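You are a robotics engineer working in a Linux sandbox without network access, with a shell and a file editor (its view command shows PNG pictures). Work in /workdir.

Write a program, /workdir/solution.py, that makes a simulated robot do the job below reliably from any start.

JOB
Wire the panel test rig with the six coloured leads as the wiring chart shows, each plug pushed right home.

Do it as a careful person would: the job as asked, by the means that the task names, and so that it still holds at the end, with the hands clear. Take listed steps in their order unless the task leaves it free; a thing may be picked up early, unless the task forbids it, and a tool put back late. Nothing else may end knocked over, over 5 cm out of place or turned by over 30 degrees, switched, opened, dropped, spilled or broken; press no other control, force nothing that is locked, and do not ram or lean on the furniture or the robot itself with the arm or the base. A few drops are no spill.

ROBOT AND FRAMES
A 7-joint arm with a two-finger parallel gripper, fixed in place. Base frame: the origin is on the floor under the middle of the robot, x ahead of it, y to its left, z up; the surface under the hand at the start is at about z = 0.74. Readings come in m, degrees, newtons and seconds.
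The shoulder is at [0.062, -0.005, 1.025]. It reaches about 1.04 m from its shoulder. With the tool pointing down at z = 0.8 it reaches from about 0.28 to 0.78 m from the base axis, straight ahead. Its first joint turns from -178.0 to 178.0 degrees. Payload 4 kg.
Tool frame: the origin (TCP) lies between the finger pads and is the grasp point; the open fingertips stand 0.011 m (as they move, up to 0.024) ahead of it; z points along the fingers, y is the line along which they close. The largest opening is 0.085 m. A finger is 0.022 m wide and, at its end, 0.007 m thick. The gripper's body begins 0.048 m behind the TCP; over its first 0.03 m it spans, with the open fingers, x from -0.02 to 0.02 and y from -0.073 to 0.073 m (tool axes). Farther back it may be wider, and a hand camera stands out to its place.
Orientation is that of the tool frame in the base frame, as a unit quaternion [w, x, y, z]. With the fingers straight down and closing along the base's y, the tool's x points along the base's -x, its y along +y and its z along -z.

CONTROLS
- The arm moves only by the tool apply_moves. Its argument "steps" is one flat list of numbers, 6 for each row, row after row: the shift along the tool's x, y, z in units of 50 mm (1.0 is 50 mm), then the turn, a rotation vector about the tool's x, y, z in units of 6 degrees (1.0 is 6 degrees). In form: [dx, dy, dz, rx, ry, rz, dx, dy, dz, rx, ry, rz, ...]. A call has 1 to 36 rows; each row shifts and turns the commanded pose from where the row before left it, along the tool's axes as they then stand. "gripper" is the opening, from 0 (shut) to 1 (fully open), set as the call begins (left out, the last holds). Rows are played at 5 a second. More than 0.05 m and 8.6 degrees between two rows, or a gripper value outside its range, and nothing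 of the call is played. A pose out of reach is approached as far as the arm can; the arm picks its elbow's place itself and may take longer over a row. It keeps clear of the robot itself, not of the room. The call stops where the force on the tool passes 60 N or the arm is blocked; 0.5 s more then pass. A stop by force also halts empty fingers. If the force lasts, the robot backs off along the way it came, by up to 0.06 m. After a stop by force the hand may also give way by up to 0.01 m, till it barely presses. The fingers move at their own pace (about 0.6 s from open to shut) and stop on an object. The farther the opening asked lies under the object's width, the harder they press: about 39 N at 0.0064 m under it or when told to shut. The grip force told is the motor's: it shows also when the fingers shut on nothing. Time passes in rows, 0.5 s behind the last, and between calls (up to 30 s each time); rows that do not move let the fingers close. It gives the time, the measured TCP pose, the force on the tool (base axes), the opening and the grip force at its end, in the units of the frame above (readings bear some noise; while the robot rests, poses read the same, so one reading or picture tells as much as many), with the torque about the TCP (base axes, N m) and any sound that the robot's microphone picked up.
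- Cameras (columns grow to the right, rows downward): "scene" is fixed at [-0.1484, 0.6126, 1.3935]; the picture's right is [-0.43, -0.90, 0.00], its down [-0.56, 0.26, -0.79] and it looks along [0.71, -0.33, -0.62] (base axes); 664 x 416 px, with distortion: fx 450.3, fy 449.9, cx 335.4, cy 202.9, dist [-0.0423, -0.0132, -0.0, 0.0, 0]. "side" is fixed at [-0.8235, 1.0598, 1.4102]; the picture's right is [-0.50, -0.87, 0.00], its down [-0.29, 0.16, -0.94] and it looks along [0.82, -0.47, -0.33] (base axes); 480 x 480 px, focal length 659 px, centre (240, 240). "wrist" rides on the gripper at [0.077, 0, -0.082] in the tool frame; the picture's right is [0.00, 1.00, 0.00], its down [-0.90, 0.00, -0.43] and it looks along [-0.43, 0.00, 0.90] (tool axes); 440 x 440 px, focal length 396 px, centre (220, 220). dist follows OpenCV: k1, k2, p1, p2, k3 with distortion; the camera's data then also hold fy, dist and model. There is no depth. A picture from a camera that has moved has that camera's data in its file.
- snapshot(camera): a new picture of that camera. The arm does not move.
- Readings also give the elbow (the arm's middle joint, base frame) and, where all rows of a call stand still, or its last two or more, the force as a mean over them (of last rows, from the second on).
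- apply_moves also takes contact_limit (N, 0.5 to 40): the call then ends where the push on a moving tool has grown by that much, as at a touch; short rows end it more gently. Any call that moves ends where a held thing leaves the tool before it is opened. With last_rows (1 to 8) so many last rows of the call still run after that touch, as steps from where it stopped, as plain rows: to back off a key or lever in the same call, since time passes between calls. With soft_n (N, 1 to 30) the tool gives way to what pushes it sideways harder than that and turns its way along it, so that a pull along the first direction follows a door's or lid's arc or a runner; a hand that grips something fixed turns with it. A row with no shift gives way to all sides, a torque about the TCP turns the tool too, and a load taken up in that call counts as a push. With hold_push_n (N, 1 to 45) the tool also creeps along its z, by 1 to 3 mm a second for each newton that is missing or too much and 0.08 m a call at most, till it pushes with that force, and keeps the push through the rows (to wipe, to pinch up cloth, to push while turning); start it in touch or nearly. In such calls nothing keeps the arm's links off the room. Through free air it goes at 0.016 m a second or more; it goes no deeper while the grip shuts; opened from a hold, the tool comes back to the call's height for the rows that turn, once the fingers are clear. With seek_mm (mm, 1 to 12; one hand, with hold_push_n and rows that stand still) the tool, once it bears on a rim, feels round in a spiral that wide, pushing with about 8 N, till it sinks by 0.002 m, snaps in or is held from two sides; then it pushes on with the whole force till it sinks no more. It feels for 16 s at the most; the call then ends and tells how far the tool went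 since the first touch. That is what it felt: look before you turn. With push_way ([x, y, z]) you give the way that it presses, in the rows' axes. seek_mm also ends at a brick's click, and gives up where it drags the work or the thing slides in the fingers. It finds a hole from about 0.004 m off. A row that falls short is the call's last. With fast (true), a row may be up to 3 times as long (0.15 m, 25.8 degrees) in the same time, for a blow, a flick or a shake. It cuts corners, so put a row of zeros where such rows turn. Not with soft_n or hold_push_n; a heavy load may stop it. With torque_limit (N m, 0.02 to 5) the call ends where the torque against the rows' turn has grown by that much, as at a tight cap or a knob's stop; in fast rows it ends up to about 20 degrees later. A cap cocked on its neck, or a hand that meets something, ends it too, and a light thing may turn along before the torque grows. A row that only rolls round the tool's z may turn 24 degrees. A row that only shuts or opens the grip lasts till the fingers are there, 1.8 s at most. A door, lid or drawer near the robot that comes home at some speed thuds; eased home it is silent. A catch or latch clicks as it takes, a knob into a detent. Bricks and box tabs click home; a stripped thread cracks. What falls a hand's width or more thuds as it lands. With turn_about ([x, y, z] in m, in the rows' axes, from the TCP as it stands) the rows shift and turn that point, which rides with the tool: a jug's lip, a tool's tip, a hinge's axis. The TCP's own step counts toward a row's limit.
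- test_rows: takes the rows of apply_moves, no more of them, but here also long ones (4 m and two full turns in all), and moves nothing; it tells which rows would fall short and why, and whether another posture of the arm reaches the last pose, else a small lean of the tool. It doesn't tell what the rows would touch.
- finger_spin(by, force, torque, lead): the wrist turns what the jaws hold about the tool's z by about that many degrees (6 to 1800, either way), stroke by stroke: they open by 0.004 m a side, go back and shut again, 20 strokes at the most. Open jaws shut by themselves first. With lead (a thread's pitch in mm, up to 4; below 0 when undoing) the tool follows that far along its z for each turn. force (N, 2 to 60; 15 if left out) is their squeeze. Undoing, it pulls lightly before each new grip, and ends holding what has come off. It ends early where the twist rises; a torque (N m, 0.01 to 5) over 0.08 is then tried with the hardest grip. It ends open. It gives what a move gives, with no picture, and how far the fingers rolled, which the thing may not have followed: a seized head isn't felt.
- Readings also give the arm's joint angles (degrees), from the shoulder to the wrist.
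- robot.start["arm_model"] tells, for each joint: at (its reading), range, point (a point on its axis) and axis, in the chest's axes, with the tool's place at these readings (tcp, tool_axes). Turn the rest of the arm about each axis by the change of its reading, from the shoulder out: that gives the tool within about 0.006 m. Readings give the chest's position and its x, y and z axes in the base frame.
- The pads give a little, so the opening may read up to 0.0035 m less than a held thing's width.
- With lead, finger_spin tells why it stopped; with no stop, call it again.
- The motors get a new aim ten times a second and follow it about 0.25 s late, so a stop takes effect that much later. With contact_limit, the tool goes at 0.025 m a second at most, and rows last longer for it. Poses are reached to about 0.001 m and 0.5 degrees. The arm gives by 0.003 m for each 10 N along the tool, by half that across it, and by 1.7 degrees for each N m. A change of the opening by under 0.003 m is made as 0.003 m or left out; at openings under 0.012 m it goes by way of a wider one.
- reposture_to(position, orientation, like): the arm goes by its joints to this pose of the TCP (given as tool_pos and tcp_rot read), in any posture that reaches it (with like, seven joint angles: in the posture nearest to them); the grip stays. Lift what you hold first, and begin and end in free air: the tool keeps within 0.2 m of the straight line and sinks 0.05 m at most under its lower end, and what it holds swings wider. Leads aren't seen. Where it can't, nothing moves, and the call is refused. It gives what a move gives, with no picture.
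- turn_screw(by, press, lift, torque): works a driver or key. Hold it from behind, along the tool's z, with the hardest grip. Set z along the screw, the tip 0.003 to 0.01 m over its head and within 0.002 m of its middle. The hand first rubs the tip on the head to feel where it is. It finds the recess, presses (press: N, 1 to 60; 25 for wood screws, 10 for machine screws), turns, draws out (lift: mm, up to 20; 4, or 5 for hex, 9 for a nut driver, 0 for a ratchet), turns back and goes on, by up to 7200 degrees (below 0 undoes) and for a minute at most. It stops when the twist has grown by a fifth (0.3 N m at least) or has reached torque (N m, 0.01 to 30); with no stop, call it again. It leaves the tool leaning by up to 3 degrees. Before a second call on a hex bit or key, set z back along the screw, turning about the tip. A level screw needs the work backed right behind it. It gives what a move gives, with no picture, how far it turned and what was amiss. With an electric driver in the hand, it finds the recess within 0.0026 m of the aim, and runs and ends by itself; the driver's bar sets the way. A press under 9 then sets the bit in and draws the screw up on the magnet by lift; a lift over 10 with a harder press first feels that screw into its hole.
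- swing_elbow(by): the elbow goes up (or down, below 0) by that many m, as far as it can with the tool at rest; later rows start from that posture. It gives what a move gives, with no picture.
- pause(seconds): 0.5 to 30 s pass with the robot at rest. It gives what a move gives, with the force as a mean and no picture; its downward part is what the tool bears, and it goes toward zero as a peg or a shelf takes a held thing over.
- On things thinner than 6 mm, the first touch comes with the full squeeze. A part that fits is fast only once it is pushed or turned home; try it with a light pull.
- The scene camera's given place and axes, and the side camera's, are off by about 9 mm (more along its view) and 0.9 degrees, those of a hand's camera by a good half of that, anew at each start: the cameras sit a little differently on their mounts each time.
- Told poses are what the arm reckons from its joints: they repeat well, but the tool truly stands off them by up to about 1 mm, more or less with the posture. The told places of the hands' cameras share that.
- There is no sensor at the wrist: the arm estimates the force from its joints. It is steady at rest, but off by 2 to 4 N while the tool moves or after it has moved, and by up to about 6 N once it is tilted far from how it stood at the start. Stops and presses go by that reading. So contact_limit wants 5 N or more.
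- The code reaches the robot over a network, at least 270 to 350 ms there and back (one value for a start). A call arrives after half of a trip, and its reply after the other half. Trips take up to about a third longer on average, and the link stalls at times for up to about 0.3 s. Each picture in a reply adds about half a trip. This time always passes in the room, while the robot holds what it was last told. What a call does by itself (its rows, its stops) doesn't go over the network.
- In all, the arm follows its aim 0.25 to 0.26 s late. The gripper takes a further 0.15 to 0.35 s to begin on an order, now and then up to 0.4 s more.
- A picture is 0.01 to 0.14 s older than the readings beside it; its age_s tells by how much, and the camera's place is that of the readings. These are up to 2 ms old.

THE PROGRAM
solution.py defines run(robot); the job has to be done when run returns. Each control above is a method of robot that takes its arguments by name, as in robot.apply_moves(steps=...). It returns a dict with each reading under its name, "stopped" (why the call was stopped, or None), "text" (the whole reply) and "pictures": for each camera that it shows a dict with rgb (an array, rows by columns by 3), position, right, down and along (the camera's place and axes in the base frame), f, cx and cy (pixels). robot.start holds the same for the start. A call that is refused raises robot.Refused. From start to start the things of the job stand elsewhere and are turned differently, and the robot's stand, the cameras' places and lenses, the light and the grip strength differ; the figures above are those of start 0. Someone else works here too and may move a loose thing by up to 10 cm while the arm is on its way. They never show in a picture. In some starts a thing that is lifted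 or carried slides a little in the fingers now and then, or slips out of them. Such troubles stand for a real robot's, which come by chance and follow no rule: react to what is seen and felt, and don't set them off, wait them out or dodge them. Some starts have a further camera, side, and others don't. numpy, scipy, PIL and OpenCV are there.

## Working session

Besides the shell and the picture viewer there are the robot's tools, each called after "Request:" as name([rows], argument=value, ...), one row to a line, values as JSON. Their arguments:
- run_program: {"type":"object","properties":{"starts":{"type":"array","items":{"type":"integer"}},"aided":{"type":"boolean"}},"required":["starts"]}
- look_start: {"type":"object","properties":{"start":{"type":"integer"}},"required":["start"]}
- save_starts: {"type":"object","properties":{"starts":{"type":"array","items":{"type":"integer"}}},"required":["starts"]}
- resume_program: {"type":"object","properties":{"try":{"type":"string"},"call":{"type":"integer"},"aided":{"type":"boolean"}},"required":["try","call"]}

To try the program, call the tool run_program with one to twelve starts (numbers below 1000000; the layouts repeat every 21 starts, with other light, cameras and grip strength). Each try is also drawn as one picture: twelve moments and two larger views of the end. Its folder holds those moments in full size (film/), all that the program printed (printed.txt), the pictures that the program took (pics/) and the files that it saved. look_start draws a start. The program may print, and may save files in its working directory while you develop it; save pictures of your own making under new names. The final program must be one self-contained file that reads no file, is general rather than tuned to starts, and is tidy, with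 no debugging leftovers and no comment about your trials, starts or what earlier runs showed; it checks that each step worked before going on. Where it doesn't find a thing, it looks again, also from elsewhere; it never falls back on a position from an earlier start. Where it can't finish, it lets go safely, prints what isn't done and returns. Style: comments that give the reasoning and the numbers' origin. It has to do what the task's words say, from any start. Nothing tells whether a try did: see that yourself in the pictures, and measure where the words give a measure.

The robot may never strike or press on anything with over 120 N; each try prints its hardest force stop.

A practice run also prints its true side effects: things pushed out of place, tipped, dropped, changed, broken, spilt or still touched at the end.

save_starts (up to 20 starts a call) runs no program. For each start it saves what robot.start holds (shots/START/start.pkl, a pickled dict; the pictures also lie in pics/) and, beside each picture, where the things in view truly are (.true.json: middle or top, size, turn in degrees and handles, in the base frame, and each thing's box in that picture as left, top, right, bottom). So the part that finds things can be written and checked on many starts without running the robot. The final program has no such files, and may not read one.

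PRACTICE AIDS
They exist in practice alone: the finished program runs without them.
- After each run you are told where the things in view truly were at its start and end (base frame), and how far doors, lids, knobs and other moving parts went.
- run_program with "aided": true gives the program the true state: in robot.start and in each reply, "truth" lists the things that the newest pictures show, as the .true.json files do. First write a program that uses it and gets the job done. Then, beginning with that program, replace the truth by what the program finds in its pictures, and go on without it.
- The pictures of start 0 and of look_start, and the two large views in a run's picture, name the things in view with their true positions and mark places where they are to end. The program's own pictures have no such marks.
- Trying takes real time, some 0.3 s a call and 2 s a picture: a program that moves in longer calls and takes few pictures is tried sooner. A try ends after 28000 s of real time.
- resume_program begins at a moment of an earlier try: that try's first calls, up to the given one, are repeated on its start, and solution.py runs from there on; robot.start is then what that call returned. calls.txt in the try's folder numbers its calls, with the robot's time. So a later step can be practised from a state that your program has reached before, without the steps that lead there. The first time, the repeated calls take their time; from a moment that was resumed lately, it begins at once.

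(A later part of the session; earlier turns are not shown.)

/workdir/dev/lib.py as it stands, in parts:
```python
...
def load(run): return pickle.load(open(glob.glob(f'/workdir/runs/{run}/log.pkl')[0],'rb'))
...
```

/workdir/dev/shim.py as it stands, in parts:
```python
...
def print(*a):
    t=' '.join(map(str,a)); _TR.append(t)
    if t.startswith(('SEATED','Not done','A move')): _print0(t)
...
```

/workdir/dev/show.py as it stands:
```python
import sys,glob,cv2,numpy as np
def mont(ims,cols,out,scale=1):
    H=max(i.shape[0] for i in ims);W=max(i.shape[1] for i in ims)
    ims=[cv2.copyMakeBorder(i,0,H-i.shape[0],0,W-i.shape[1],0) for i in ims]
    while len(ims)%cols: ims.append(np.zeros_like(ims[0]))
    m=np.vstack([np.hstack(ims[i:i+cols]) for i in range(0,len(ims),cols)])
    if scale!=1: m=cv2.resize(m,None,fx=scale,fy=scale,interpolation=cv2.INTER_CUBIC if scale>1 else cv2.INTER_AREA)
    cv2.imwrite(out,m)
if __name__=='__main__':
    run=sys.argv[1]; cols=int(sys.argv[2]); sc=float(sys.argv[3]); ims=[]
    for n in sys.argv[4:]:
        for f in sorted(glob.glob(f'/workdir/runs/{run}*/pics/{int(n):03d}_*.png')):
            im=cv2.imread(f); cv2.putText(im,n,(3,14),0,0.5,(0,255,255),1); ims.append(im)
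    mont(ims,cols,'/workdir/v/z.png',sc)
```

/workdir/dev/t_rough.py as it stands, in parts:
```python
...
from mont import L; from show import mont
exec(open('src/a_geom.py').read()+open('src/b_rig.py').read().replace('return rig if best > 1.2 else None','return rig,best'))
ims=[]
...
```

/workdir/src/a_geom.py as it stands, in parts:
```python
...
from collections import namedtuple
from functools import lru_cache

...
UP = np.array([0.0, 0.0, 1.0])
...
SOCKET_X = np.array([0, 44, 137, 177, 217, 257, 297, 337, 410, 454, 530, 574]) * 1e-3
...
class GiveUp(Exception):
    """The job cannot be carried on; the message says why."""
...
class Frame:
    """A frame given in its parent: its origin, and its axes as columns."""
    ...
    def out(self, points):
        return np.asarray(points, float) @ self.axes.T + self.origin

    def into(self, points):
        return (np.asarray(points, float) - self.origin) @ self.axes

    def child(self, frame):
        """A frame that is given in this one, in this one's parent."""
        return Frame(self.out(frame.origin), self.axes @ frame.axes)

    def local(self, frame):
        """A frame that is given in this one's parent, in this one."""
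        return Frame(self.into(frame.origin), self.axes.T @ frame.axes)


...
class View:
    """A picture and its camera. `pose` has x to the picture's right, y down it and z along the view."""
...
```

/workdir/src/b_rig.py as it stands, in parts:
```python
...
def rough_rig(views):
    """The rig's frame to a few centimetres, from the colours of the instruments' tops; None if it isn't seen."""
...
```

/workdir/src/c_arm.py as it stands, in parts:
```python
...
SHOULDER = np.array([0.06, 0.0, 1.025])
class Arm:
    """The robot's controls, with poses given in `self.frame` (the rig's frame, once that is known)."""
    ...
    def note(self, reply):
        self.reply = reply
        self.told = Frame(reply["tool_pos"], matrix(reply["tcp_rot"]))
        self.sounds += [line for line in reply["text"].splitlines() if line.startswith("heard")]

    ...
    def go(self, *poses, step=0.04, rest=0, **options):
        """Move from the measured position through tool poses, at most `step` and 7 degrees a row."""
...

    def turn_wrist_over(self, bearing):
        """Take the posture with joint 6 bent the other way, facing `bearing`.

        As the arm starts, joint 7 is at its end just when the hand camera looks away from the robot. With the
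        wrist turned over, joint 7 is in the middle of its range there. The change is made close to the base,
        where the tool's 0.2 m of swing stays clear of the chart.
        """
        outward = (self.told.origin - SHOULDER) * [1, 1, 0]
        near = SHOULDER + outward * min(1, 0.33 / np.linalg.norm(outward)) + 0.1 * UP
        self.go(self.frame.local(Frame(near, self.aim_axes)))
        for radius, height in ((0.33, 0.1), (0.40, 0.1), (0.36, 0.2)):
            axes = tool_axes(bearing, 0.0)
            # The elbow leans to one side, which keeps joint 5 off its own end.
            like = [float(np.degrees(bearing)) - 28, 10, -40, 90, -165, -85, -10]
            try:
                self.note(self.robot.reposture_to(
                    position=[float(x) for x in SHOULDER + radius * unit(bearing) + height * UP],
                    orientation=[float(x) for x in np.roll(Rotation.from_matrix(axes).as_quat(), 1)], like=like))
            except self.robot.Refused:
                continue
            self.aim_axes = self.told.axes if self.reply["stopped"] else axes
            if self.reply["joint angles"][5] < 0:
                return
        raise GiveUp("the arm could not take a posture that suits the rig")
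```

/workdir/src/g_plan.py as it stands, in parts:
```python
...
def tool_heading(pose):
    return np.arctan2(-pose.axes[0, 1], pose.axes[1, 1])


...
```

Request:
run_program(starts=[7,8,9,10,11,12,13,14,15,16,17,39])

```text
start 7: the program ran to its end; ended at 3 s after 4 calls; force stops 0; side effects: none; picture: runs/018_start7/film.png
truly, at the start (base frame, m): red test lead middle [0.213, 0.303, 0.744]; red plug middle [0.321, 0.366, 0.746], turned -71.0 degrees; red plug middle [0.34, 0.307, 0.746], turned -75.0 degrees; black test lead middle [0.161, 0.357, 0.744]; black plug middle [0.243, 0.454, 0.746], turned -55.0 degrees; black plug middle [0.281, 0.399, 0.746], turned -57.0 degrees; blue test lead middle [0.339, 0.204, 0.743]; blue plug middle [0.411, 0.308, 0.746], turned -50.0 degrees; blue plug middle [0.454, 0.258, 0.746], turned -50.0 degrees; yellow test lead middle [0.469, 0.043, 0.744]; yellow plug middle [0.566, 0.128, 0.746], turned -58.0 degrees; yellow plug middle [0.59, 0.068, 0.746], turned -63.0 degrees; white test lead middle [0.636, -0.065, 0.743]; white plug middle [0.686, 0.051, 0.746], turned -38.0 degrees; white plug middle [0.738, 0.01, 0.746], turned -38.0 degrees; green test lead middle [0.422, 0.1, 0.744]
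truly, at the end (base frame, m): red test lead middle [0.213, 0.303, 0.744]; red plug middle [0.321, 0.366, 0.746], turned -71.0 degrees; red plug middle [0.34, 0.307, 0.746], turned -75.0 degrees; black test lead middle [0.161, 0.357, 0.744]; black plug middle [0.243, 0.454, 0.746], turned -55.0 degrees; black plug middle [0.281, 0.399, 0.746], turned -57.0 degrees; blue test lead middle [0.339, 0.204, 0.743]; blue plug middle [0.411, 0.308, 0.746], turned -50.0 degrees; blue plug middle [0.454, 0.258, 0.746], turned -50.0 degrees; yellow test lead middle [0.469, 0.043, 0.744]; yellow plug middle [0.566, 0.128, 0.746], turned -58.0 degrees; yellow plug middle [0.59, 0.068, 0.746], turned -63.0 degrees; white test lead middle [0.636, -0.065, 0.743]; white plug middle [0.686, 0.051, 0.746], turned -38.0 degrees; white plug middle [0.738, 0.01, 0.746], turned -38.0 degrees; green test lead middle [0.422, 0.1, 0.744]
Not done: no lead is plugged in, because the arm could not take a posture that suits the rig.

start 8: the program ran to its end; ended at 2 s after 4 calls; force stops 0; side effects: none; picture: runs/018_start8/film.png
truly, at the start (base frame, m): red test lead middle [0.304, 0.381, 0.743]; red plug middle [0.409, 0.458, 0.746], turned -64.0 degrees; red plug middle [0.426, 0.395, 0.746], turned -68.0 degrees; black test lead middle [0.287, 0.404, 0.745]; black plug middle [0.294, 0.53, 0.746], turned -23.0 degrees; black plug middle [0.381, 0.5, 0.746], turned -28.0 degrees; blue test lead middle [0.408, 0.269, 0.743]; blue plug middle [0.481, 0.372, 0.746], turned -51.0 degrees; blue plug middle [0.523, 0.321, 0.746], turned -51.0 degrees; yellow test lead middle [0.564, 0.146, 0.743]; yellow plug middle [0.644, 0.246, 0.746], turned -55.0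 degrees; yellow plug middle [0.682, 0.191, 0.746], turned -55.0 degrees; white test lead middle [0.69, -0.035, 0.743]; white plug middle [0.712, 0.09, 0.746], turned -25.0 degrees; white plug middle [0.771, 0.062, 0.746], turned -25.0 degrees; green test lead middle [0.514, 0.214, 0.743]
truly, at the end (base frame, m): red test lead middle [0.304, 0.381, 0.743]; red plug middle [0.409, 0.458, 0.746], turned -64.0 degrees; red plug middle [0.426, 0.395, 0.746], turned -68.0 degrees; black test lead middle [0.287, 0.404, 0.745]; black plug middle [0.294, 0.53, 0.746], turned -23.0 degrees; black plug middle [0.381, 0.5, 0.746], turned -28.0 degrees; blue test lead middle [0.408, 0.269, 0.743]; blue plug middle [0.481, 0.372, 0.746], turned -51.0 degrees; blue plug middle [0.523, 0.321, 0.746], turned -51.0 degrees; yellow test lead middle [0.564, 0.146, 0.743]; yellow plug middle [0.644, 0.246, 0.746], turned -55.0 degrees; yellow plug middle [0.682, 0.191, 0.746], turned -55.0 degrees; white test lead middle [0.69, -0.035, 0.743]; white plug middle [0.712, 0.09, 0.746], turned -25.0 degrees; white plug middle [0.771, 0.062, 0.746], turned -25.0 degrees; green test lead middle [0.514, 0.214, 0.743]
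Not done: no lead is plugged in, because the arm could not take a posture that suits the rig.

start 9: the program ran to its end; ended at 977 s after 544 calls; force stops 0; side effects: none; picture: runs/018_start9/film.png
truly, at the start (base frame, m): red test lead middle [0.349, 0.29, 0.743]; red plug middle [0.373, 0.414, 0.746], turned -26.0 degrees; red plug middle [0.432, 0.385, 0.746], turned -26.0 degrees; black test lead middle [0.212, 0.384, 0.743]; black plug middle [0.28, 0.491, 0.746], turned -47.0 degrees; black plug middle [0.325, 0.442, 0.746], turned -47.0 degrees; blue test lead middle [0.423, 0.232, 0.743]; blue plug middle [0.459, 0.352, 0.746], turned -32.0 degrees; blue plug middle [0.515, 0.317, 0.746], turned -32.0 degrees; yellow test lead middle [0.397, 0.109, 0.743]; yellow plug middle [0.456, 0.221, 0.746], turned -43.0 degrees; yellow plug middle [0.505, 0.176, 0.746], turned -42.0 degrees; white test lead middle [0.66, -0.06, 0.743]; white plug middle [0.686, 0.064, 0.746], turned -27.0 degrees; white plug middle [0.745, 0.035, 0.746], turned -27.0 degrees; green test lead middle [0.473, 0.141, 0.743]
truly, at the end (base frame, m): red test lead middle [0.327, 0.407, 0.761]; red plug middle [0.36, 0.54, 0.782], turned -44.0 degrees; red plug middle [0.457, 0.443, 0.782], turned -45.0 degrees; black test lead middle [0.371, 0.387, 0.764]; black plug middle [0.485, 0.415, 0.782], turned -45.0 degrees; black plug middle [0.391, 0.509, 0.782], turned -45.0 degrees; blue test lead middle [0.534, 0.239, 0.774]; blue plug middle [0.681, 0.219, 0.782], turned -45.0 degrees; blue plug middle [0.514, 0.386, 0.782], turned -45.0 degrees; yellow test lead middle [0.516, 0.22, 0.761]; yellow plug middle [0.542, 0.358, 0.782], turned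 -45.0 degrees; yellow plug middle [0.65, 0.25, 0.782], turned -45.0 degrees; white test lead middle [0.609, 0.173, 0.774]; white plug middle [0.766, 0.134, 0.782], turned -45.0 degrees; white plug middle [0.57, 0.33, 0.782], turned -45.0 degrees; green test lead middle [0.584, 0.158, 0.76]
SEATED 12

start 10: the program did not end by itself; ended at 429 s after 244 calls; force stops 0; side effects: rig green lead b is still touched; picture: runs/018_start10/film.png
truly, at the start (base frame, m): red test lead middle [0.288, 0.37, 0.743]; red plug middle [0.361, 0.475, 0.746], turned -50.0 degrees; red plug middle [0.401, 0.423, 0.746], turned -47.0 degrees; black test lead middle [0.215, 0.33, 0.742]; black plug middle [0.258, 0.45, 0.746], turned -34.0 degrees; black plug middle [0.311, 0.411, 0.746], turned -38.0 degrees; blue test lead middle [0.418, 0.288, 0.743]; blue plug middle [0.455, 0.409, 0.746], turned -32.0 degrees; blue plug middle [0.511, 0.374, 0.746], turned -32.0 degrees; yellow test lead middle [0.402, 0.162, 0.742]; yellow plug middle [0.497, 0.247, 0.746], turned -65.0 degrees; yellow plug middle [0.524, 0.187, 0.747], turned -60.0 degrees; white test lead middle [0.627, 0.116, 0.743]; white plug middle [0.705, 0.215, 0.746], turned -53.0 degrees; white plug middle [0.745, 0.162, 0.746], turned -53.0 degrees; green test lead middle [0.49, 0.221, 0.743]
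truly, at the end (base frame, m): red test lead middle [0.343, 0.482, 0.765]; red plug middle [0.457, 0.514, 0.782], turned -45.0 degrees; red plug middle [0.36, 0.611, 0.782], turned -45.0 degrees; black test lead middle [0.261, 0.506, 0.752]; black plug middle [0.391, 0.58, 0.782], turned -46.0 degrees; black plug middle [0.339, 0.404, 0.746], turned -123.0 degrees; blue test lead middle [0.438, 0.331, 0.753]; blue plug middle [0.453, 0.411, 0.746], turned -43.0 degrees; blue plug middle [0.514, 0.457, 0.782], turned -45.0 degrees; yellow test lead middle [0.404, 0.158, 0.742]; yellow plug middle [0.499, 0.244, 0.746], turned -54.0 degrees; yellow plug middle [0.524, 0.185, 0.746], turned -61.0 degrees; white test lead middle [0.654, 0.122, 0.753]; white plug middle [0.704, 0.216, 0.746], turned -52.0 degrees; white plug middle [0.766, 0.205, 0.782], turned -45.0 degrees; green test lead middle [0.534, 0.214, 0.769]

start 11: the program ran to its end; ended at 998 s after 543 calls; force stops 0; side effects: none; picture: runs/018_start11/film.png
truly, at the start (base frame, m): red test lead middle [0.317, -0.011, 0.743]; red plug middle [0.444, -0.013, 0.746], turned -106.0 degrees; red plug middle [0.426, -0.076, 0.746], turned -106.0 degrees; black test lead middle [0.359, 0.14, 0.743]; black plug middle [0.484, 0.162, 0.746], turned -95.0 degrees; black plug middle [0.478, 0.096, 0.746], turned -95.0 degrees; blue test lead middle [0.345, -0.178, 0.743]; blue plug middle [0.463, -0.13, 0.746], turned -83.0 degrees; blue plug middle [0.471, -0.195, 0.746], turned -83.0 degrees; yellow test lead middle [0.352, -0.368, 0.743]; yellow plug middle [0.478, -0.35, 0.746], turned -97.0 degrees; yellow plug middle [0.47, -0.416, 0.746], turned -97.0 degrees; white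 test lead middle [0.333, -0.511, 0.743]; white plug middle [0.446, -0.453, 0.746], turned -78.0 degrees; white plug middle [0.459, -0.518, 0.746], turned -78.0 degrees; green test lead middle [0.307, -0.273, 0.743]
truly, at the end (base frame, m): red test lead middle [0.421, -0.007, 0.761]; red plug middle [0.536, 0.077, 0.782], turned -90.0 degrees; red plug middle [0.536, -0.06, 0.782], turned -90.0 degrees; black test lead middle [0.434, -0.015, 0.765]; black plug middle [0.537, -0.1, 0.782], turned -90.0 degrees; black plug middle [0.536, 0.033, 0.782], turned -90.0 degrees; blue test lead middle [0.442, -0.274, 0.773]; blue plug middle [0.536, -0.14, 0.782], turned -90.0 degrees; blue plug middle [0.536, -0.377, 0.782], turned 90.0 degrees; yellow test lead middle [0.42, -0.259, 0.761]; yellow plug middle [0.536, -0.18, 0.782], turned -90.0 degrees; yellow plug middle [0.536, -0.333, 0.782], turned -90.0 degrees; white test lead middle [0.45, -0.36, 0.77]; white plug middle [0.536, -0.497, 0.782], turned -91.0 degrees; white plug middle [0.536, -0.22, 0.782], turned -89.0 degrees; green test lead middle [0.469, -0.376, 0.765]
SEATED 12

start 12: the program did not end by itself; ended at 599 s after 327 calls; force stops 0; side effects: rig yellow lead b is still touched; picture: runs/018_start12/film.png
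truly, at the start (base frame, m): red test lead middle [0.281, 0.357, 0.743]; red plug middle [0.336, 0.479, 0.746], turned -37.0 degrees; red plug middle [0.372, 0.43, 0.746], turned -34.0 degrees; black test lead middle [0.234, 0.451, 0.743]; black plug middle [0.264, 0.574, 0.746], turned -29.0 degrees; black plug middle [0.322, 0.543, 0.746], turned -29.0 degrees; blue test lead middle [0.355, 0.319, 0.744]; blue plug middle [0.43, 0.412, 0.746], turned -57.0 degrees; blue plug middle [0.478, 0.368, 0.746], turned -54.0 degrees; yellow test lead middle [0.584, 0.15, 0.743]; yellow plug middle [0.614, 0.267, 0.746], turned -42.0 degrees; yellow plug middle [0.677, 0.243, 0.746], turned -30.0 degrees; white test lead middle [0.597, 0.113, 0.744]; white plug middle [0.694, 0.194, 0.746], turned -65.0 degrees; white plug middle [0.722, 0.134, 0.746], turned -65.0 degrees; green test lead middle [0.417, 0.254, 0.743]
truly, at the end (base frame, m): red test lead middle [0.476, 0.349, 0.774]; red plug middle [0.457, 0.514, 0.782], turned -45.0 degrees; red plug middle [0.471, 0.312, 0.749], turned 11.0 degrees; black test lead middle [0.234, 0.451, 0.743]; black plug middle [0.264, 0.574, 0.746], turned -29.0 degrees; black plug middle [0.322, 0.543, 0.746], turned -29.0 degrees; blue test lead middle [0.538, 0.312, 0.773]; blue plug middle [0.681, 0.29, 0.782], turned -46.0 degrees; blue plug middle [0.514, 0.457, 0.782], turned -45.0 degrees; yellow test lead middle [0.532, 0.276, 0.772]; yellow plug middle [0.542, 0.429, 0.782], turned -45.0 degrees; yellow plug middle [0.562, 0.233, 0.81], turned -42.0 degrees; white test lead middle [0.606, 0.242, 0.772]; white plug middle [0.766, 0.205, 0.782], turned -45.0 degrees; white plug middle [0.57, 0.4, 0.782], turned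 -45.0 degrees; green test lead middle [0.585, 0.229, 0.759]

start 13: the program ran to its end; ended at 957 s after 512 calls; force stops 0; side effects: none; picture: runs/018_start13/film.png
truly, at the start (base frame, m): red test lead middle [0.344, 0.253, 0.743]; red plug middle [0.408, 0.362, 0.746], turned -45.0 degrees; red plug middle [0.454, 0.315, 0.746], turned -45.0 degrees; black test lead middle [0.207, 0.36, 0.743]; black plug middle [0.276, 0.466, 0.746], turned -48.0 degrees; black plug middle [0.32, 0.417, 0.746], turned -48.0 degrees; blue test lead middle [0.341, 0.2, 0.744]; blue plug middle [0.405, 0.31, 0.746], turned -45.0 degrees; blue plug middle [0.451, 0.263, 0.746], turned -45.0 degrees; yellow test lead middle [0.405, 0.072, 0.744]; yellow plug middle [0.473, 0.188, 0.746], turned -41.0 degrees; yellow plug middle [0.509, 0.13, 0.746], turned -44.0 degrees; white test lead middle [0.648, -0.048, 0.743]; white plug middle [0.686, 0.073, 0.746], turned -33.0 degrees; white plug middle [0.742, 0.037, 0.746], turned -33.0 degrees; green test lead middle [0.451, 0.135, 0.743]
truly, at the end (base frame, m): red test lead middle [0.329, 0.357, 0.762]; red plug middle [0.325, 0.504, 0.782], turned -45.0 degrees; red plug middle [0.422, 0.408, 0.782], turned -45.0 degrees; black test lead middle [0.312, 0.355, 0.76]; black plug middle [0.356, 0.473, 0.782], turned -45.0 degrees; black plug middle [0.45, 0.379, 0.782], turned -45.0 degrees; blue test lead middle [0.477, 0.231, 0.768]; blue plug middle [0.478, 0.351, 0.782], turned -45.0 degrees; blue plug middle [0.646, 0.184, 0.782], turned -45.0 degrees; yellow test lead middle [0.476, 0.19, 0.761]; yellow plug middle [0.507, 0.323, 0.782], turned -45.0 degrees; yellow plug middle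 [0.615, 0.215, 0.782], turned -45.0 degrees; white test lead middle [0.572, 0.135, 0.772]; white plug middle [0.731, 0.099, 0.782], turned -45.0 degrees; white plug middle [0.535, 0.294, 0.782], turned -45.0 degrees; green test lead middle [0.55, 0.121, 0.76]
SEATED 12

start 14: the program ran to its end; ended at 2 s after 4 calls; force stops 0; side effects: none; picture: runs/018_start14/film.png
truly, at the start (base frame, m): red test lead middle [0.366, -0.17, 0.743]; red plug middle [0.475, -0.106, 0.746], turned -75.0 degrees; red plug middle [0.493, -0.169, 0.746], turned -75.0 degrees; black test lead middle [0.332, -0.042, 0.743]; black plug middle [0.451, -0.001, 0.746], turned -86.0 degrees; black plug middle [0.456, -0.067, 0.746], turned -86.0 degrees; blue test lead middle [0.338, -0.303, 0.743]; blue plug middle [0.442, -0.23, 0.746], turned -70.0 degrees; blue plug middle [0.464, -0.292, 0.746], turned -70.0 degrees; yellow test lead middle [0.299, -0.472, 0.744]; yellow plug middle [0.424, -0.452, 0.746], turned -96.0 degrees; yellow plug middle [0.417, -0.518, 0.746], turned -97.0 degrees; white test lead middle [0.369, -0.524, 0.743]; white plug middle [0.494, -0.502, 0.746], turned -95.0 degrees; white plug middle [0.488, -0.568, 0.746], turned -95.0 degrees; green test lead middle [0.374, -0.4, 0.743]
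truly, at the end (base frame, m): red test lead middle [0.366, -0.17, 0.743]; red plug middle [0.475, -0.106, 0.746], turned -75.0 degrees; red plug middle [0.493, -0.169, 0.746], turned -75.0 degrees; black test lead middle [0.332, -0.042, 0.743]; black plug middle [0.451, -0.001, 0.746], turned -86.0 degrees; black plug middle [0.456, -0.067, 0.746], turned -86.0 degrees; blue test lead middle [0.338, -0.303, 0.743]; blue plug middle [0.442, -0.23, 0.746], turned -70.0 degrees; blue plug middle [0.464, -0.292, 0.746], turned -70.0 degrees; yellow test lead middle [0.299, -0.472, 0.744]; yellow plug middle [0.424, -0.452, 0.746], turned -96.0 degrees; yellow plug middle [0.417, -0.518, 0.746], turned -97.0 degrees; white test lead middle [0.369, -0.524, 0.743]; white plug middle [0.494, -0.502, 0.746], turned -95.0 degrees; white plug middle [0.488, -0.568, 0.746], turned -95.0 degrees; green test lead middle [0.374, -0.4, 0.743]
Not done: no lead is plugged in, because the arm could not take a posture that suits the rig.

start 15: the program ran to its end; ended at 2 s after 4 calls; force stops 0; side effects: none; picture: runs/018_start15/film.png
truly, at the start (base frame, m): red test lead middle [0.348, -0.041, 0.743]; red plug middle [0.471, -0.008, 0.746], turned -90.0 degrees; red plug middle [0.471, -0.074, 0.746], turned -90.0 degrees; black test lead middle [0.378, 0.175, 0.743]; black plug middle [0.498, 0.136, 0.746], turned -123.0 degrees; black plug middle [0.462, 0.081, 0.746], turned -123.0 degrees; blue test lead middle [0.343, -0.149, 0.743]; blue plug middle [0.465, -0.115, 0.746], turned -90.0 degrees; blue plug middle [0.465, -0.181, 0.746], turned -90.0 degrees; yellow test lead middle [0.297, -0.314, 0.744]; yellow plug middle [0.415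, -0.267, 0.746], turned -84.0 degrees; yellow plug middle [0.422, -0.333, 0.746], turned -84.0 degrees; white test lead middle [0.367, -0.486, 0.743]; white plug middle [0.49, -0.457, 0.746], turned -92.0 degrees; white plug middle [0.488, -0.523, 0.746], turned -92.0 degrees; green test lead middle [0.362, -0.271, 0.743]
truly, at the end (base frame, m): red test lead middle [0.348, -0.041, 0.743]; red plug middle [0.471, -0.008, 0.746], turned -90.0 degrees; red plug middle [0.471, -0.074, 0.746], turned -90.0 degrees; black test lead middle [0.378, 0.175, 0.743]; black plug middle [0.498, 0.136, 0.746], turned -123.0 degrees; black plug middle [0.462, 0.081, 0.746], turned -123.0 degrees; blue test lead middle [0.343, -0.149, 0.743]; blue plug middle [0.465, -0.115, 0.746], turned -90.0 degrees; blue plug middle [0.465, -0.181, 0.746], turned -90.0 degrees; yellow test lead middle [0.297, -0.314, 0.744]; yellow plug middle [0.415, -0.267, 0.746], turned -84.0 degrees; yellow plug middle [0.422, -0.333, 0.746], turned -84.0 degrees; white test lead middle [0.367, -0.486, 0.743]; white plug middle [0.49, -0.457, 0.746], turned -92.0 degrees; white plug middle [0.488, -0.523, 0.746], turned -92.0 degrees; green test lead middle [0.362, -0.271, 0.743]
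Not done: no lead is plugged in, because the arm could not take a posture that suits the rig.

start 16: the program ran to its end; ended at 1085 s after 570 calls; force stops 0; side effects: none; picture: runs/018_start16/film.png
truly, at the start (base frame, m): red test lead middle [0.216, 0.29, 0.744]; red plug middle [0.308, 0.374, 0.746], turned -58.0 degrees; red plug middle [0.343, 0.317, 0.746], turned -64.0 degrees; black test lead middle [0.192, 0.337, 0.744]; black plug middle [0.241, 0.455, 0.746], turned -34.0 degrees; black plug middle [0.286, 0.416, 0.746], turned -38.0 degrees; blue test lead middle [0.308, 0.191, 0.743]; blue plug middle [0.382, 0.298, 0.746], turned -45.0 degrees; blue plug middle [0.418, 0.245, 0.746], turned -51.0 degrees; yellow test lead middle [0.508, 0.089, 0.743]; yellow plug middle [0.588, 0.187, 0.746], turned -54.0 degrees; yellow plug middle [0.626, 0.134, 0.746], turned -54.0 degrees; white test lead middle [0.628, -0.072, 0.743]; white plug middle [0.675, 0.045, 0.746], turned -37.0 degrees; white plug middle [0.728, 0.006, 0.746], turned -37.0 degrees; green test lead middle [0.408, 0.163, 0.743]
truly, at the end (base frame, m): red test lead middle [0.288, 0.378, 0.761]; red plug middle [0.325, 0.505, 0.782], turned -46.0 degrees; red plug middle [0.422, 0.408, 0.782], turned -45.0 degrees; black test lead middle [0.335, 0.353, 0.763]; black plug middle [0.45, 0.379, 0.782], turned -45.0 degrees; black plug middle [0.356, 0.473, 0.782], turned -45.0 degrees; blue test lead middle [0.496, 0.201, 0.772]; blue plug middle [0.646, 0.184, 0.782], turned -46.0 degrees; blue plug middle [0.478, 0.351, 0.782], turned -45.0 degrees; yellow test lead middle [0.493, 0.191, 0.774]; yellow plug middle [0.507, 0.323, 0.782],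 turned -45.0 degrees; yellow plug middle [0.615, 0.214, 0.782], turned 135.0 degrees; white test lead middle [0.574, 0.136, 0.77]; white plug middle [0.731, 0.099, 0.782], turned -46.0 degrees; white plug middle [0.535, 0.294, 0.782], turned -45.0 degrees; green test lead middle [0.538, 0.145, 0.762]
SEATED 12

start 17: the program ran to its end; ended at 933 s after 493 calls; force stops 0; side effects: none; picture: runs/018_start17/film.png
truly, at the start (base frame, m): red test lead middle [0.33, 0.244, 0.743]; red plug middle [0.411, 0.342, 0.746], turned -55.0 degrees; red plug middle [0.449, 0.288, 0.746], turned -55.0 degrees; black test lead middle [0.218, 0.336, 0.743]; black plug middle [0.307, 0.426, 0.746], turned -60.0 degrees; black plug middle [0.341, 0.369, 0.746], turned -60.0 degrees; blue test lead middle [0.395, 0.109, 0.744]; blue plug middle [0.457, 0.223, 0.746], turned -43.0 degrees; blue plug middle [0.502, 0.171, 0.746], turned -44.0 degrees; yellow test lead middle [0.534, -0.041, 0.743]; yellow plug middle [0.611, 0.06, 0.746], turned -52.0 degrees; yellow plug middle [0.651, 0.007, 0.746], turned -52.0 degrees; white test lead middle [0.668, -0.055, 0.743]; white plug middle [0.704, 0.072, 0.746], turned -43.0 degrees; white plug middle [0.752, 0.027, 0.746], turned -43.0 degrees; green test lead middle [0.481, 0.11, 0.743]
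truly, at the end (base frame, m): red test lead middle [0.366, 0.298, 0.761]; red plug middle [0.396, 0.434, 0.782], turned -45.0 degrees; red plug middle [0.492, 0.337, 0.782], turned -45.0 degrees; black test lead middle [0.391, 0.271, 0.763]; black plug middle [0.427, 0.403, 0.782], turned -45.0 degrees; black plug middle [0.521, 0.309, 0.782], turned -45.0 degrees; blue test lead middle [0.573, 0.116, 0.767]; blue plug middle [0.549, 0.28, 0.782], turned -45.0 degrees; blue plug middle [0.717, 0.113, 0.782], turned 135.0 degrees; yellow test lead middle [0.55, 0.116, 0.761]; yellow plug middle [0.577, 0.252, 0.782], turned -45.0 degrees; yellow plug middle [0.686, 0.144, 0.782], turned -45.0 degrees; white test lead middle [0.641, 0.054, 0.762]; white plug middle [0.606, 0.224, 0.782], turned -45.0 degrees; white plug middle [0.801, 0.028, 0.782], turned -45.0 degrees; green test lead middle [0.622, 0.05, 0.76]
SEATED 12

start 39: the program ran to its end; ended at 801 s after 441 calls; force stops 0; side effects: none; picture: runs/018_start39/film.png
truly, at the start (base frame, m): red test lead middle [0.322, 0.261, 0.759]; red plug middle [0.367, 0.376, 0.746], turned 158.0 degrees; red plug middle [0.413, 0.34, 0.746], turned 135.0 degrees; black test lead middle [0.235, 0.344, 0.743]; black plug middle [0.237, 0.471, 0.746], turned -16.0 degrees; black plug middle [0.301, 0.452, 0.746], turned -18.0 degrees; blue test lead middle [0.371, 0.24, 0.743]; blue plug middle [0.446, 0.341, 0.746], turned -52.0 degrees; blue plug middle [0.487, 0.289, 0.746], turned -52.0 degrees; yellow test lead middle [0.516, 0.095, 0.743]; yellow plug middle [0.599, 0.19, 0.746], turned -56.0 degrees; yellow plug middle [0.636, 0.136, 0.746], turned -56.0 degrees; white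 test lead middle [0.584, -0.017, 0.743]; white plug middle [0.647, 0.093, 0.746], turned -45.0 degrees; white plug middle [0.694, 0.046, 0.746], turned -45.0 degrees; green test lead middle [0.437, 0.168, 0.743]
truly, at the end (base frame, m): red test lead middle [0.331, 0.406, 0.771]; red plug middle [0.36, 0.54, 0.782], turned 135.0 degrees; red plug middle [0.457, 0.443, 0.782], turned -45.0 degrees; black test lead middle [0.366, 0.391, 0.764]; black plug middle [0.485, 0.415, 0.782], turned -45.0 degrees; black plug middle [0.391, 0.509, 0.782], turned -45.0 degrees; blue test lead middle [0.518, 0.235, 0.764]; blue plug middle [0.514, 0.386, 0.782], turned -45.0 degrees; blue plug middle [0.681, 0.219, 0.782], turned -45.0 degrees; yellow test lead middle [0.533, 0.229, 0.762]; yellow plug middle [0.65, 0.25, 0.782], turned -45.0 degrees; yellow plug middle [0.542, 0.358, 0.782], turned -45.0 degrees; white test lead middle [0.6, 0.161, 0.767]; white plug middle [0.57, 0.33, 0.782], turned -45.0 degrees; white plug middle [0.766, 0.134, 0.782], turned -45.0 degrees; green test lead middle [0.581, 0.162, 0.762]
SEATED 12
```

```bash
cd /workdir; for s in 10 12; do ls runs/018_start$s; tail -5 runs/018_start$s/printed.txt; tail -3 runs/018_start$s/calls.txt | cut -c1-300; done; for s in 7 8 14 15; do cat runs/018_start$s/trace.txt; cut -c1-600 runs/018_start$s/calls.txt; done; dmesg 2>/dev/null | tail -5
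```

```text
calls.txt
film
film.png
pics
printed.txt
solution.py
241 427.3 s apply_moves
242 428.5 s apply_moves
243 428.8 s snapshot
calls.txt
film
film.png
pics
printed.txt
solution.py
324 596.9 s apply_moves
325 598.1 s apply_moves
326 598.5 s snapshot
   [   0.0 #0] <module>/run/run/__init__ p[ 456.5   55.6 1037.4] F[0. 0. 0.] w85.3 q[-35, 25, -64, 91, 22, 78, 149] 
   [   1.3 #0] turn_wrist_over/go p[ 386.4   46.1 1125.7] F[-0.9 -0.8  1. ] w85.3 q[-55, 9, -73, 88, 9, 88, 161] 
Not done: no lead is plugged in, because the arm could not take a posture that suits the rig.
1 1.3 s apply_moves
   [   0.0 #0] <module>/run/run/__init__ p[ 376.2  -11.1 1129.7] F[0. 0. 0.] w85.1 q[-114, -27, -72, 89, -25, 98, -140] 
   [   1.0 #0] turn_wrist_over/go p[ 376.2  -11.1 1125.3] F[-0.1  0.1 -0.1] w85.1 q[-114, -27, -72, 90, -26, 97, -140] 
Not done: no lead is plugged in, because the arm could not take a posture that suits the rig.
1 1.0 s apply_moves
   [   0.0 #0] <module>/run/run/__init__ p[ 454.9   66.9 1102. ] F[0. 0. 0.] w85.1 q[-33, 21, -63, 81, 19, 88, 151] 
   [   1.1 #0] turn_wrist_over/go p[ 385.3   54.3 1124.8] F[ 0.1 -0.5 -0.7] w85.1 q[-50, 8, -68, 88, 7, 88, 162] 
Not done: no lead is plugged in, because the arm could not take a posture that suits the rig.
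1 1.1 s apply_moves
   [   0.0 #0] <module>/run/run/__init__ p[ 434.1  153.5 1041.4] F[0. 0. 0.] w85.1 q[-15, 21, -53, 90, 17, 77, 140] 
   [   1.3 #0] turn_wrist_over/go p[ 364.4  124.6 1124.7] F[0.2 1.5 0.1] w85.1 q[-29, 5, -56, 88, 4, 87, 153] 
Not done: no lead is plugged in, because the arm could not take a posture that suits the rig.
1 1.3 s apply_moves
```

```bash
cd /workdir && cat dev/kin.py | head -60; for r in runs/017_* runs/018_start{9,11,13,16,17,39}; do f=$r/trace.txt; [ -f $f ] || f=$r/printed.txt; echo $r; head -3 $f | cut -c1-200; done
```

```text
class Kin:
    def __init__(s,start):
        m=start['arm_model']; s.at=np.radians(m['at']); s.pt=np.array(m['point']); s.ax=np.array(m['axis']); s.ax/=np.linalg.norm(s.ax,axis=1)[:,None]
        s.tcp=np.array(m['tcp']); s.R0=np.array(m['tool_axes']).T; s.c=np.array(start['chest position']); s.rng=np.array(m['range'])
    def fk(s,q):
        R=np.eye(3); t=np.zeros(3); pts=[]
        for a,p,d in zip(s.ax,s.pt,np.radians(q)-s.at):
            pts.append(R@p+t+s.c)
            Ri=Rot.from_rotvec(a*d).as_matrix(); t=t+R@(p-Ri@p); R=R@Ri
        return R@s.tcp+t+s.c,R@s.R0,np.array(pts)
runs/017_start1
   [   0.0 #0] <module>/run/run/__init__ p[ 108.4  359.9 1097.4] F[0. 0. 0.] w85.2 q[80, 7, -1, 89, 0, 83, 97] 
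   [   1.1 #0] turn_wrist_over/go p[ 104.   327.4 1125.1] F[-0.5 -0.1  0.7] w85.2 q[80, 2, -2, 89, 0, 88, 97] 
   [  13.0 #0] run/run/find_rig/turn_wrist_over p[ 304.6  222.3 1124.7] F[-1.2 -0.7  0.2] w85.2 q[-5, 5, -53, 88, -175, -88, -5] 
runs/017_start2
   [   0.0 #0] <module>/run/run/__init__ p[ 462.8 -148.6 1096.9] F[0. 0. 0.] w85.3 q[1, 16, 31, 79, -8, 86, -151] 
   [   1.3 #0] turn_wrist_over/go p[ 368.4 -114.3 1124.4] F[ 0.9 -0.6 -1.8] w85.3 q[7, 1, 29, 91, 0, 87, -158] 
   [  14.6 #0] run/run/find_rig/turn_wrist_over p[ 386.1 -151.9 1224.5] F[ 2.6  0.9 -2.4] w85.3 q[-55, 11, -41, 63, -171, -107, -8] 
runs/017_start27
   [   0.0 #0] <module>/run/run/__init__ p[ 458.5  -39.  1109. ] F[0. 0. 0.] w85.1 q[-137, -37, -82, 80, -38, 102, -132] 
   [   1.1 #0] turn_wrist_over/go p[ 388.3  -32.7 1125.2] F[ 0.9  0.7 -0.2] w85.1 q[-123, -32, -70, 88, -31, 101, -130] 
   [  21.1 #0] run/run/find_rig/turn_wrist_over p[ 422.6  168.6 1125. ] F[-0.3  0.2 -0.2] w85.1 q[-8, 16, -47, 77, -167, -90, -12] 
runs/017_start3
   [   0.0 #0] <module>/run/run/__init__ p[ 192.3  417.4 1082.1] F[0. 0. 0.] w85.0 q[72, 17, 0, 79, 0, 83, 107] 
   [   1.5 #0] turn_wrist_over/go p[ 159.2  314.2 1125.5] F[0.6 1.5 0.4] w85.0 q[70, 2, -1, 89, 0, 88, 107] 
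   [  16.2 #0] run/run/find_rig/turn_wrist_over p[ 392.6  222.  1125.2] F[ 1.3  2.1 -0.6] w85.0 q[-1, 17, -50, 77, -166, -91, -13] 
runs/017_start4
   [   0.0 #0] <module>/run/run/__init__ p[ 460.1  -10.8 1054.8] F[0. 0. 0.] w85.2 q[125, -43, 80, 91, 43, 95, 136] 
   [   1.4 #0] turn_wrist_over/go p[ 389.7   -8.9 1125.1] F[-0.5  0.6 -2. ] w85.2 q[114, -37, 67, 91, 34, 102, 136] 
   [  14.1 #0] run/run/find_rig/turn_wrist_over p[ 344.8  166.9 1124.5] F[-1.1 -0.4 -2.5] w85.2 q[-17, 5, -52, 88, -175, -88, -4] 
runs/017_start5
   [   0.0 #0] <module>/run/run/__init__ p[ 457.3  -48.4 1122.4] F[0. 0. 0.] w85.2 q[13, 12, 26, 79, -5, 89, -167] 
   [   1.2 #0] turn_wrist_over/go p[ 386.5  -39.7 1124.5] F[1.2 0.9 0.6] w85.2 q[16, 1, 25, 90, 0, 87, -171] 
   [  16.5 #0] run/run/find_rig/turn_wrist_over p[ 358.8  140.1 1124.9] F[ 2.2 -0.9 -0.3] w85.2 q[-23, 5, -52, 88, -175, -88, -4] 
runs/018_start9
   [   0.0 #0] <module>/run/run/__init__ p[ 450.3  304.5 1031.4] F[0. 0. 0.] w85.1 q[32, 26, -8, 74, 3, 78, 139] 
   [   1.8 #0] turn_wrist_over/go p[ 319.3  202.7 1124.5] F[ 0.8  0.1 -0.4] w85.1 q[28, 2, -9, 90, 0, 87, 141] 
   [  16.1 #0] run/run/find_rig/turn_wrist_over p[ 343.4  169.1 1124.7] F[ 1.5 -0.1 -0.6] w85.1 q[-20, 5, -56, 88, -175, -87, -5] 
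runs/018_start11
   [   0.0 #0] <module>/run/run/__init__ p[ 279.1 -365.5 1086.2] F[0. 0. 0.] w85.3 q[-56, 15, 3, 80, -1, 83, -119] 
   [   1.3 #0] turn_wrist_over/go p[ 229.4 -282.8 1124.5] F[ 0.7  0.9 -0.8] w85.3 q[-55, 1, 4, 90, 0, 87, -120] 
   [  15.2 #0] run/run/find_rig/turn_wrist_over p[ 373.  -105.1 1125.2] F[-1.7 -1.9 -0.9] w85.3 q[-70, 5, -56, 88, -175, -88, -5] 
runs/018_start13
   [   0.0 #0] <module>/run/run/__init__ p[ 448.3  307.1 1047.6] F[0. 0. 0.] w85.1 q[33, 26, -7, 72, 3, 81, 139] 
   [   1.9 #0] turn_wrist_over/go p[ 318.1  204.  1125.5] F[-1.5 -0.6  2. ] w85.1 q[29, 2, -8, 89, 0, 87, 141] 
   [  16.3 #0] run/run/find_rig/turn_wrist_over p[ 337.3  179.1 1125.1] F[-0.8 -0.1 -0.2] w85.1 q[-14, 5, -51, 88, -176, -87, -4] 
runs/018_start16
   [   0.0 #0] <module>/run/run/__init__ p[ 456.7   53.2 1117.8] F[0. 0. 0.] w85.3 q[-40, 32, -85, 78, 32, 97, 140] 
   [   1.1 #0] turn_wrist_over/go p[ 387.3   43.9 1124.8] F[ 0.5  0.  -0.5] w85.3 q[-57, 26, -98, 88, 26, 94, 140] 
   [  19.2 #0] run/run/find_rig/turn_wrist_over p[ 363.8  192.9 1225.5] F[-0.1 -2.2 -0.2] w85.3 q[-11, 17, -67, 62, -163, -109, -16] 
runs/018_start17
   [   0.0 #0] <module>/run/run/__init__ p[ 274.7  368.8 1077.7] F[0. 0. 0.] w85.1 q[58, 16, -1, 81, 0, 82, 119] 
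   [   1.4 #0] turn_wrist_over/go p[ 226.   285.  1125.3] F[ 0.2 -0.4  0.7] w85.1 q[56, 2, -3, 89, 0, 87, 120] 
   [  16.6 #0] run/run/find_rig/turn_wrist_over p[ 429.2  153.4 1124.6] F[ 0.6  0.9 -0.7] w85.1 q[-11, 16, -47, 77, -167, -90, -11] 
runs/018_start39
   [   0.0 #0] <module>/run/run/__init__ p[ 310.4  339.2 1050.5] F[0. 0. 0.] w85.1 q[52, 15, 0, 86, 0, 77, 126] 
   [   1.5 #0] turn_wrist_over/go p[ 256.3  264.8 1125.6] F[-0.4  1.4  0.6] w85.1 q[51, 2, -1, 89, 0, 87, 126] 
   [  13.4 #0] run/run/find_rig/turn_wrist_over p[ 333.7  184.6 1125.4] F[0.4 0.  0.4] w85.1 q[-14, 5, -53, 88, -175, -88, -4] 
```

```bash
cd /workdir && python - <<'E'
s=open('src/c_arm.py').read()
old=s[s.index("    def turn_wrist_over(self, bearing):"):]
new='''    def pose_at(self, angles):
        """The tool's pose in the base frame at these joint angles (degrees), by the arm's model."""
        start = self.robot.start
        model, pose = start["arm_model"], Frame(start["chest position"], np.transpose(start["chest axes"]))
        for point, axis, change in zip(model["point"], model["axis"], np.radians(angles - model["at"])):
            turn = Rotation.from_rotvec(change * np.array(axis)).as_matrix()
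            pose = pose.child(Frame(point - turn @ point, turn))
        return pose.child(Frame(model["tcp"], np.transpose(model["tool_axes"])))

    def turn_wrist_over(self, bearing):
        """Take the posture with joint 6 bent the other way, facing `bearing`.

        As the arm starts, joint 7 is at its end just when the hand camera looks away from the robot. With the
        wrist turned over, joint 7 is in the middle of its range there. On the way the tool swings 0.3 m up and out,
        so the change is made close to the base, and in stages, since one call allows a swing of 0.2 m only.
        """
        outward = (self.told.origin - SHOULDER) * [1, 1, 0]
        near = SHOULDER + outward * min(1, 0.33 / np.linalg.norm(outward)) + 0.1 * UP
        self.go(self.frame.local(Frame(near, self.aim_axes)))
        # Upper arm upright, tool down; the elbow leans to one side, which keeps joint 5 off its own end.
        goal = np.array([np.degrees(bearing) - 39, 10, -50, 83, -170, -90, -8])
        for stages in (5, 7):                                               # odd: none ends with the wrist straight
            for angles in np.linspace(self.reply["joint angles"], goal, stages + 1)[1:]:
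                pose = self.pose_at(angles)
                with suppress(self.robot.Refused):
                    self.note(self.robot.reposture_to(position=pose.origin.tolist(), like=angles.tolist(),
                                                      orientation=np.roll(Rotation.from_matrix(pose.axes).as_quat(), 1).tolist()))
            self.aim_axes = self.told.axes
            if self.reply["joint angles"][5] < -45:
                return
        raise GiveUp("the arm could not take a posture that suits the rig")


'''
open('src/c_arm.py','w').write(s.replace(old,new))
s=open('src/a_geom.py').read()
s=s.replace("from functools import","from contextlib import suppress\nfrom functools import")
open('src/a_geom.py','w').write(s)
E
cat > dev/t_k.py <<'E'
exec(open('/workdir/dev/lib.py').read())
class R: pass
for k in range(21):
    st=pickle.load(open(f'/workdir/shots/{k}/start.pkl','rb')); r=R(); r.start=st; a=Arm(r)
    rig=rough_rig([View(st['pictures']['scene'])]); mid=rig.out([SOCKET_X.mean(),0,0]); b=np.degrees(np.arctan2(*(mid-SHOULDER)[1::-1]))
    q0=np.array(st['joint angles']); goal=np.array([b-39,10,-50,83,-170,-90,-8])
    P=np.array([a.pose_at(q).origin for q in np.linspace(q0,goal,30)]); L=rig.into(P); e=a.pose_at(goal)
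    print(k,q0.round(),round(np.linalg.norm(P[0]-st['tool_pos'])*1e3,1),'b %.0f->%.0f zmin %.2f zmax %.2f ymax %.2f rmax %.2f'%(b,np.degrees(np.arctan2(*(e.origin-SHOULDER)[1::-1])),P[:,2].min(),P[:,2].max(),L[:,1].max(),np.linalg.norm(P[:,:2],axis=1).max()),e.origin.round(2),e.axes[:,2].round(2),round(np.degrees(tool_heading(e))))
print(st['arm_model']['range'])
E
python dev/t_k.py
```

```text
0 [ 17.  25. -22.  70.   9.  88. 142.] 0.7 b 35->35 zmin 1.09 zmax 1.42 ymax 0.07 rmax 0.77 [0.35 0.21 1.13] [ 0.04 -0.02 -1.  ] 37
1 [81.  7. -2. 90.  0. 84. 98.] 0.6 b 42->43 zmin 1.10 zmax 1.40 ymax 0.01 rmax 0.71 [0.33 0.24 1.13] [ 0.04 -0.02 -1.  ] 45
2 [   2.   17.   31.   79.   -9.   86. -151.] 0.1 b -25->-25 zmin 1.10 zmax 1.39 ymax 0.24 rmax 0.77 [ 0.39 -0.15  1.13] [-0.   -0.04 -1.  ] -22
3 [ 72.  17.   0.  79.  -0.  84. 108.] 0.7 b 34->34 zmin 1.08 zmax 1.40 ymax 0.09 rmax 0.75 [0.36 0.2  1.13] [ 0.04 -0.02 -1.  ] 36
4 [125. -44.  81.  92.  43.  95. 137.] 0.3 b 30->31 zmin 1.05 zmax 1.63 ymax -0.10 rmax 0.60 [0.37 0.18 1.13] [ 0.03 -0.02 -1.  ] 33
5 [  13.   12.   27.   80.   -5.   89. -167.] 0.5 b 25->26 zmin 1.12 zmax 1.41 ymax -0.05 rmax 0.76 [0.39 0.16 1.13] [ 0.03 -0.03 -1.  ] 28
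6 [   6.   18.   43.   88.  -12.   79. -142.] 0.1 b 25->25 zmin 1.05 zmax 1.33 ymax -0.13 rmax 0.78 [0.39 0.15 1.13] [ 0.03 -0.03 -1.  ] 27
7 [-36.  25. -64.  91.  23.  78. 149.] 0.4 b 32->33 zmin 1.04 zmax 1.36 ymax 0.08 rmax 0.75 [0.36 0.19 1.13] [ 0.03 -0.02 -1.  ] 35
8 [-114.  -27.  -73.   90.  -26.   98. -140.] 0.7 b 35->35 zmin 1.13 zmax 1.52 ymax -0.15 rmax 0.65 [0.36 0.21 1.13] [ 0.04 -0.02 -1.  ] 37
9 [ 33.  27.  -8.  75.   4.  79. 139.] 0.7 b 31->31 zmin 1.03 zmax 1.37 ymax 0.14 rmax 0.79 [0.37 0.19 1.13] [ 0.03 -0.02 -1.  ] 33
10 [ 28.  26. -13.  70.   6.  85. 139.] 0.5 b 41->41 zmin 1.07 zmax 1.41 ymax 0.08 rmax 0.78 [0.33 0.24 1.13] [ 0.04 -0.02 -1.  ] 43
11 [ -56.   16.    4.   81.   -1.   84. -120.] 0.5 b -19->-18 zmin 1.09 zmax 1.40 ymax 0.13 rmax 0.75 [ 0.4  -0.11  1.13] [ 0.   -0.04 -1.  ] -16
12 [ 55.  17.  -2.  88.   1.  75. 122.] 0.8 b 39->39 zmin 1.04 zmax 1.35 ymax 0.03 rmax 0.74 [0.34 0.23 1.13] [ 0.04 -0.02 -1.  ] 41
13 [ 34.  26.  -7.  72.   3.  82. 139.] 0.4 b 33->33 zmin 1.05 zmax 1.39 ymax 0.20 rmax 0.79 [0.36 0.2  1.13] [ 0.04 -0.02 -1.  ] 35
14 [-33.  22. -63.  81.  20.  89. 151.] 0.5 b -36->-35 zmin 1.10 zmax 1.42 ymax 0.21 rmax 0.75 [ 0.35 -0.21  1.13] [-0.01 -0.04 -1.  ] -33
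15 [-15.  21. -53.  90.  17.  77. 140.] 0.5 b -26->-26 zmin 1.04 zmax 1.37 ymax 0.22 rmax 0.75 [ 0.39 -0.16  1.13] [-0.   -0.04 -1.  ] -24
16 [-40.  32. -86.  78.  33.  97. 140.] 0.6 b 32->33 zmin 1.12 zmax 1.43 ymax 0.09 rmax 0.75 [0.36 0.2  1.13] [ 0.03 -0.02 -1.  ] 35
17 [ 58.  16.  -2.  82.   0.  82. 120.] 0.5 b 23->23 zmin 1.08 zmax 1.39 ymax 0.14 rmax 0.75 [0.39 0.14 1.13] [ 0.03 -0.03 -1.  ] 25
18 [ 63.   4.  -1.  86.   0.  89. 116.] 0.6 b 32->32 zmin 1.13 zmax 1.43 ymax 0.11 rmax 0.71 [0.36 0.19 1.13] [ 0.03 -0.02 -1.  ] 35
19 [-15.  21. -55.  86.  17.  82. 140.] 0.4 b 38->38 zmin 1.07 zmax 1.39 ymax 0.05 rmax 0.74 [0.34 0.22 1.13] [ 0.04 -0.02 -1.  ] 40
20 [ 58.  15.   6.  79.  -2.  86. 128.] 0.5 b 32->33 zmin 1.10 zmax 1.41 ymax 0.10 rmax 0.75 [0.36 0.2  1.13] [ 0.03 -0.02 -1.  ] 35
[[-175.0, 175.0], [-126.0, 126.0], [-175.0, 175.0], [2.0, 145.0], [-175.0, 175.0], [-117.0, 117.0], [-175.0, 175.0]]
```

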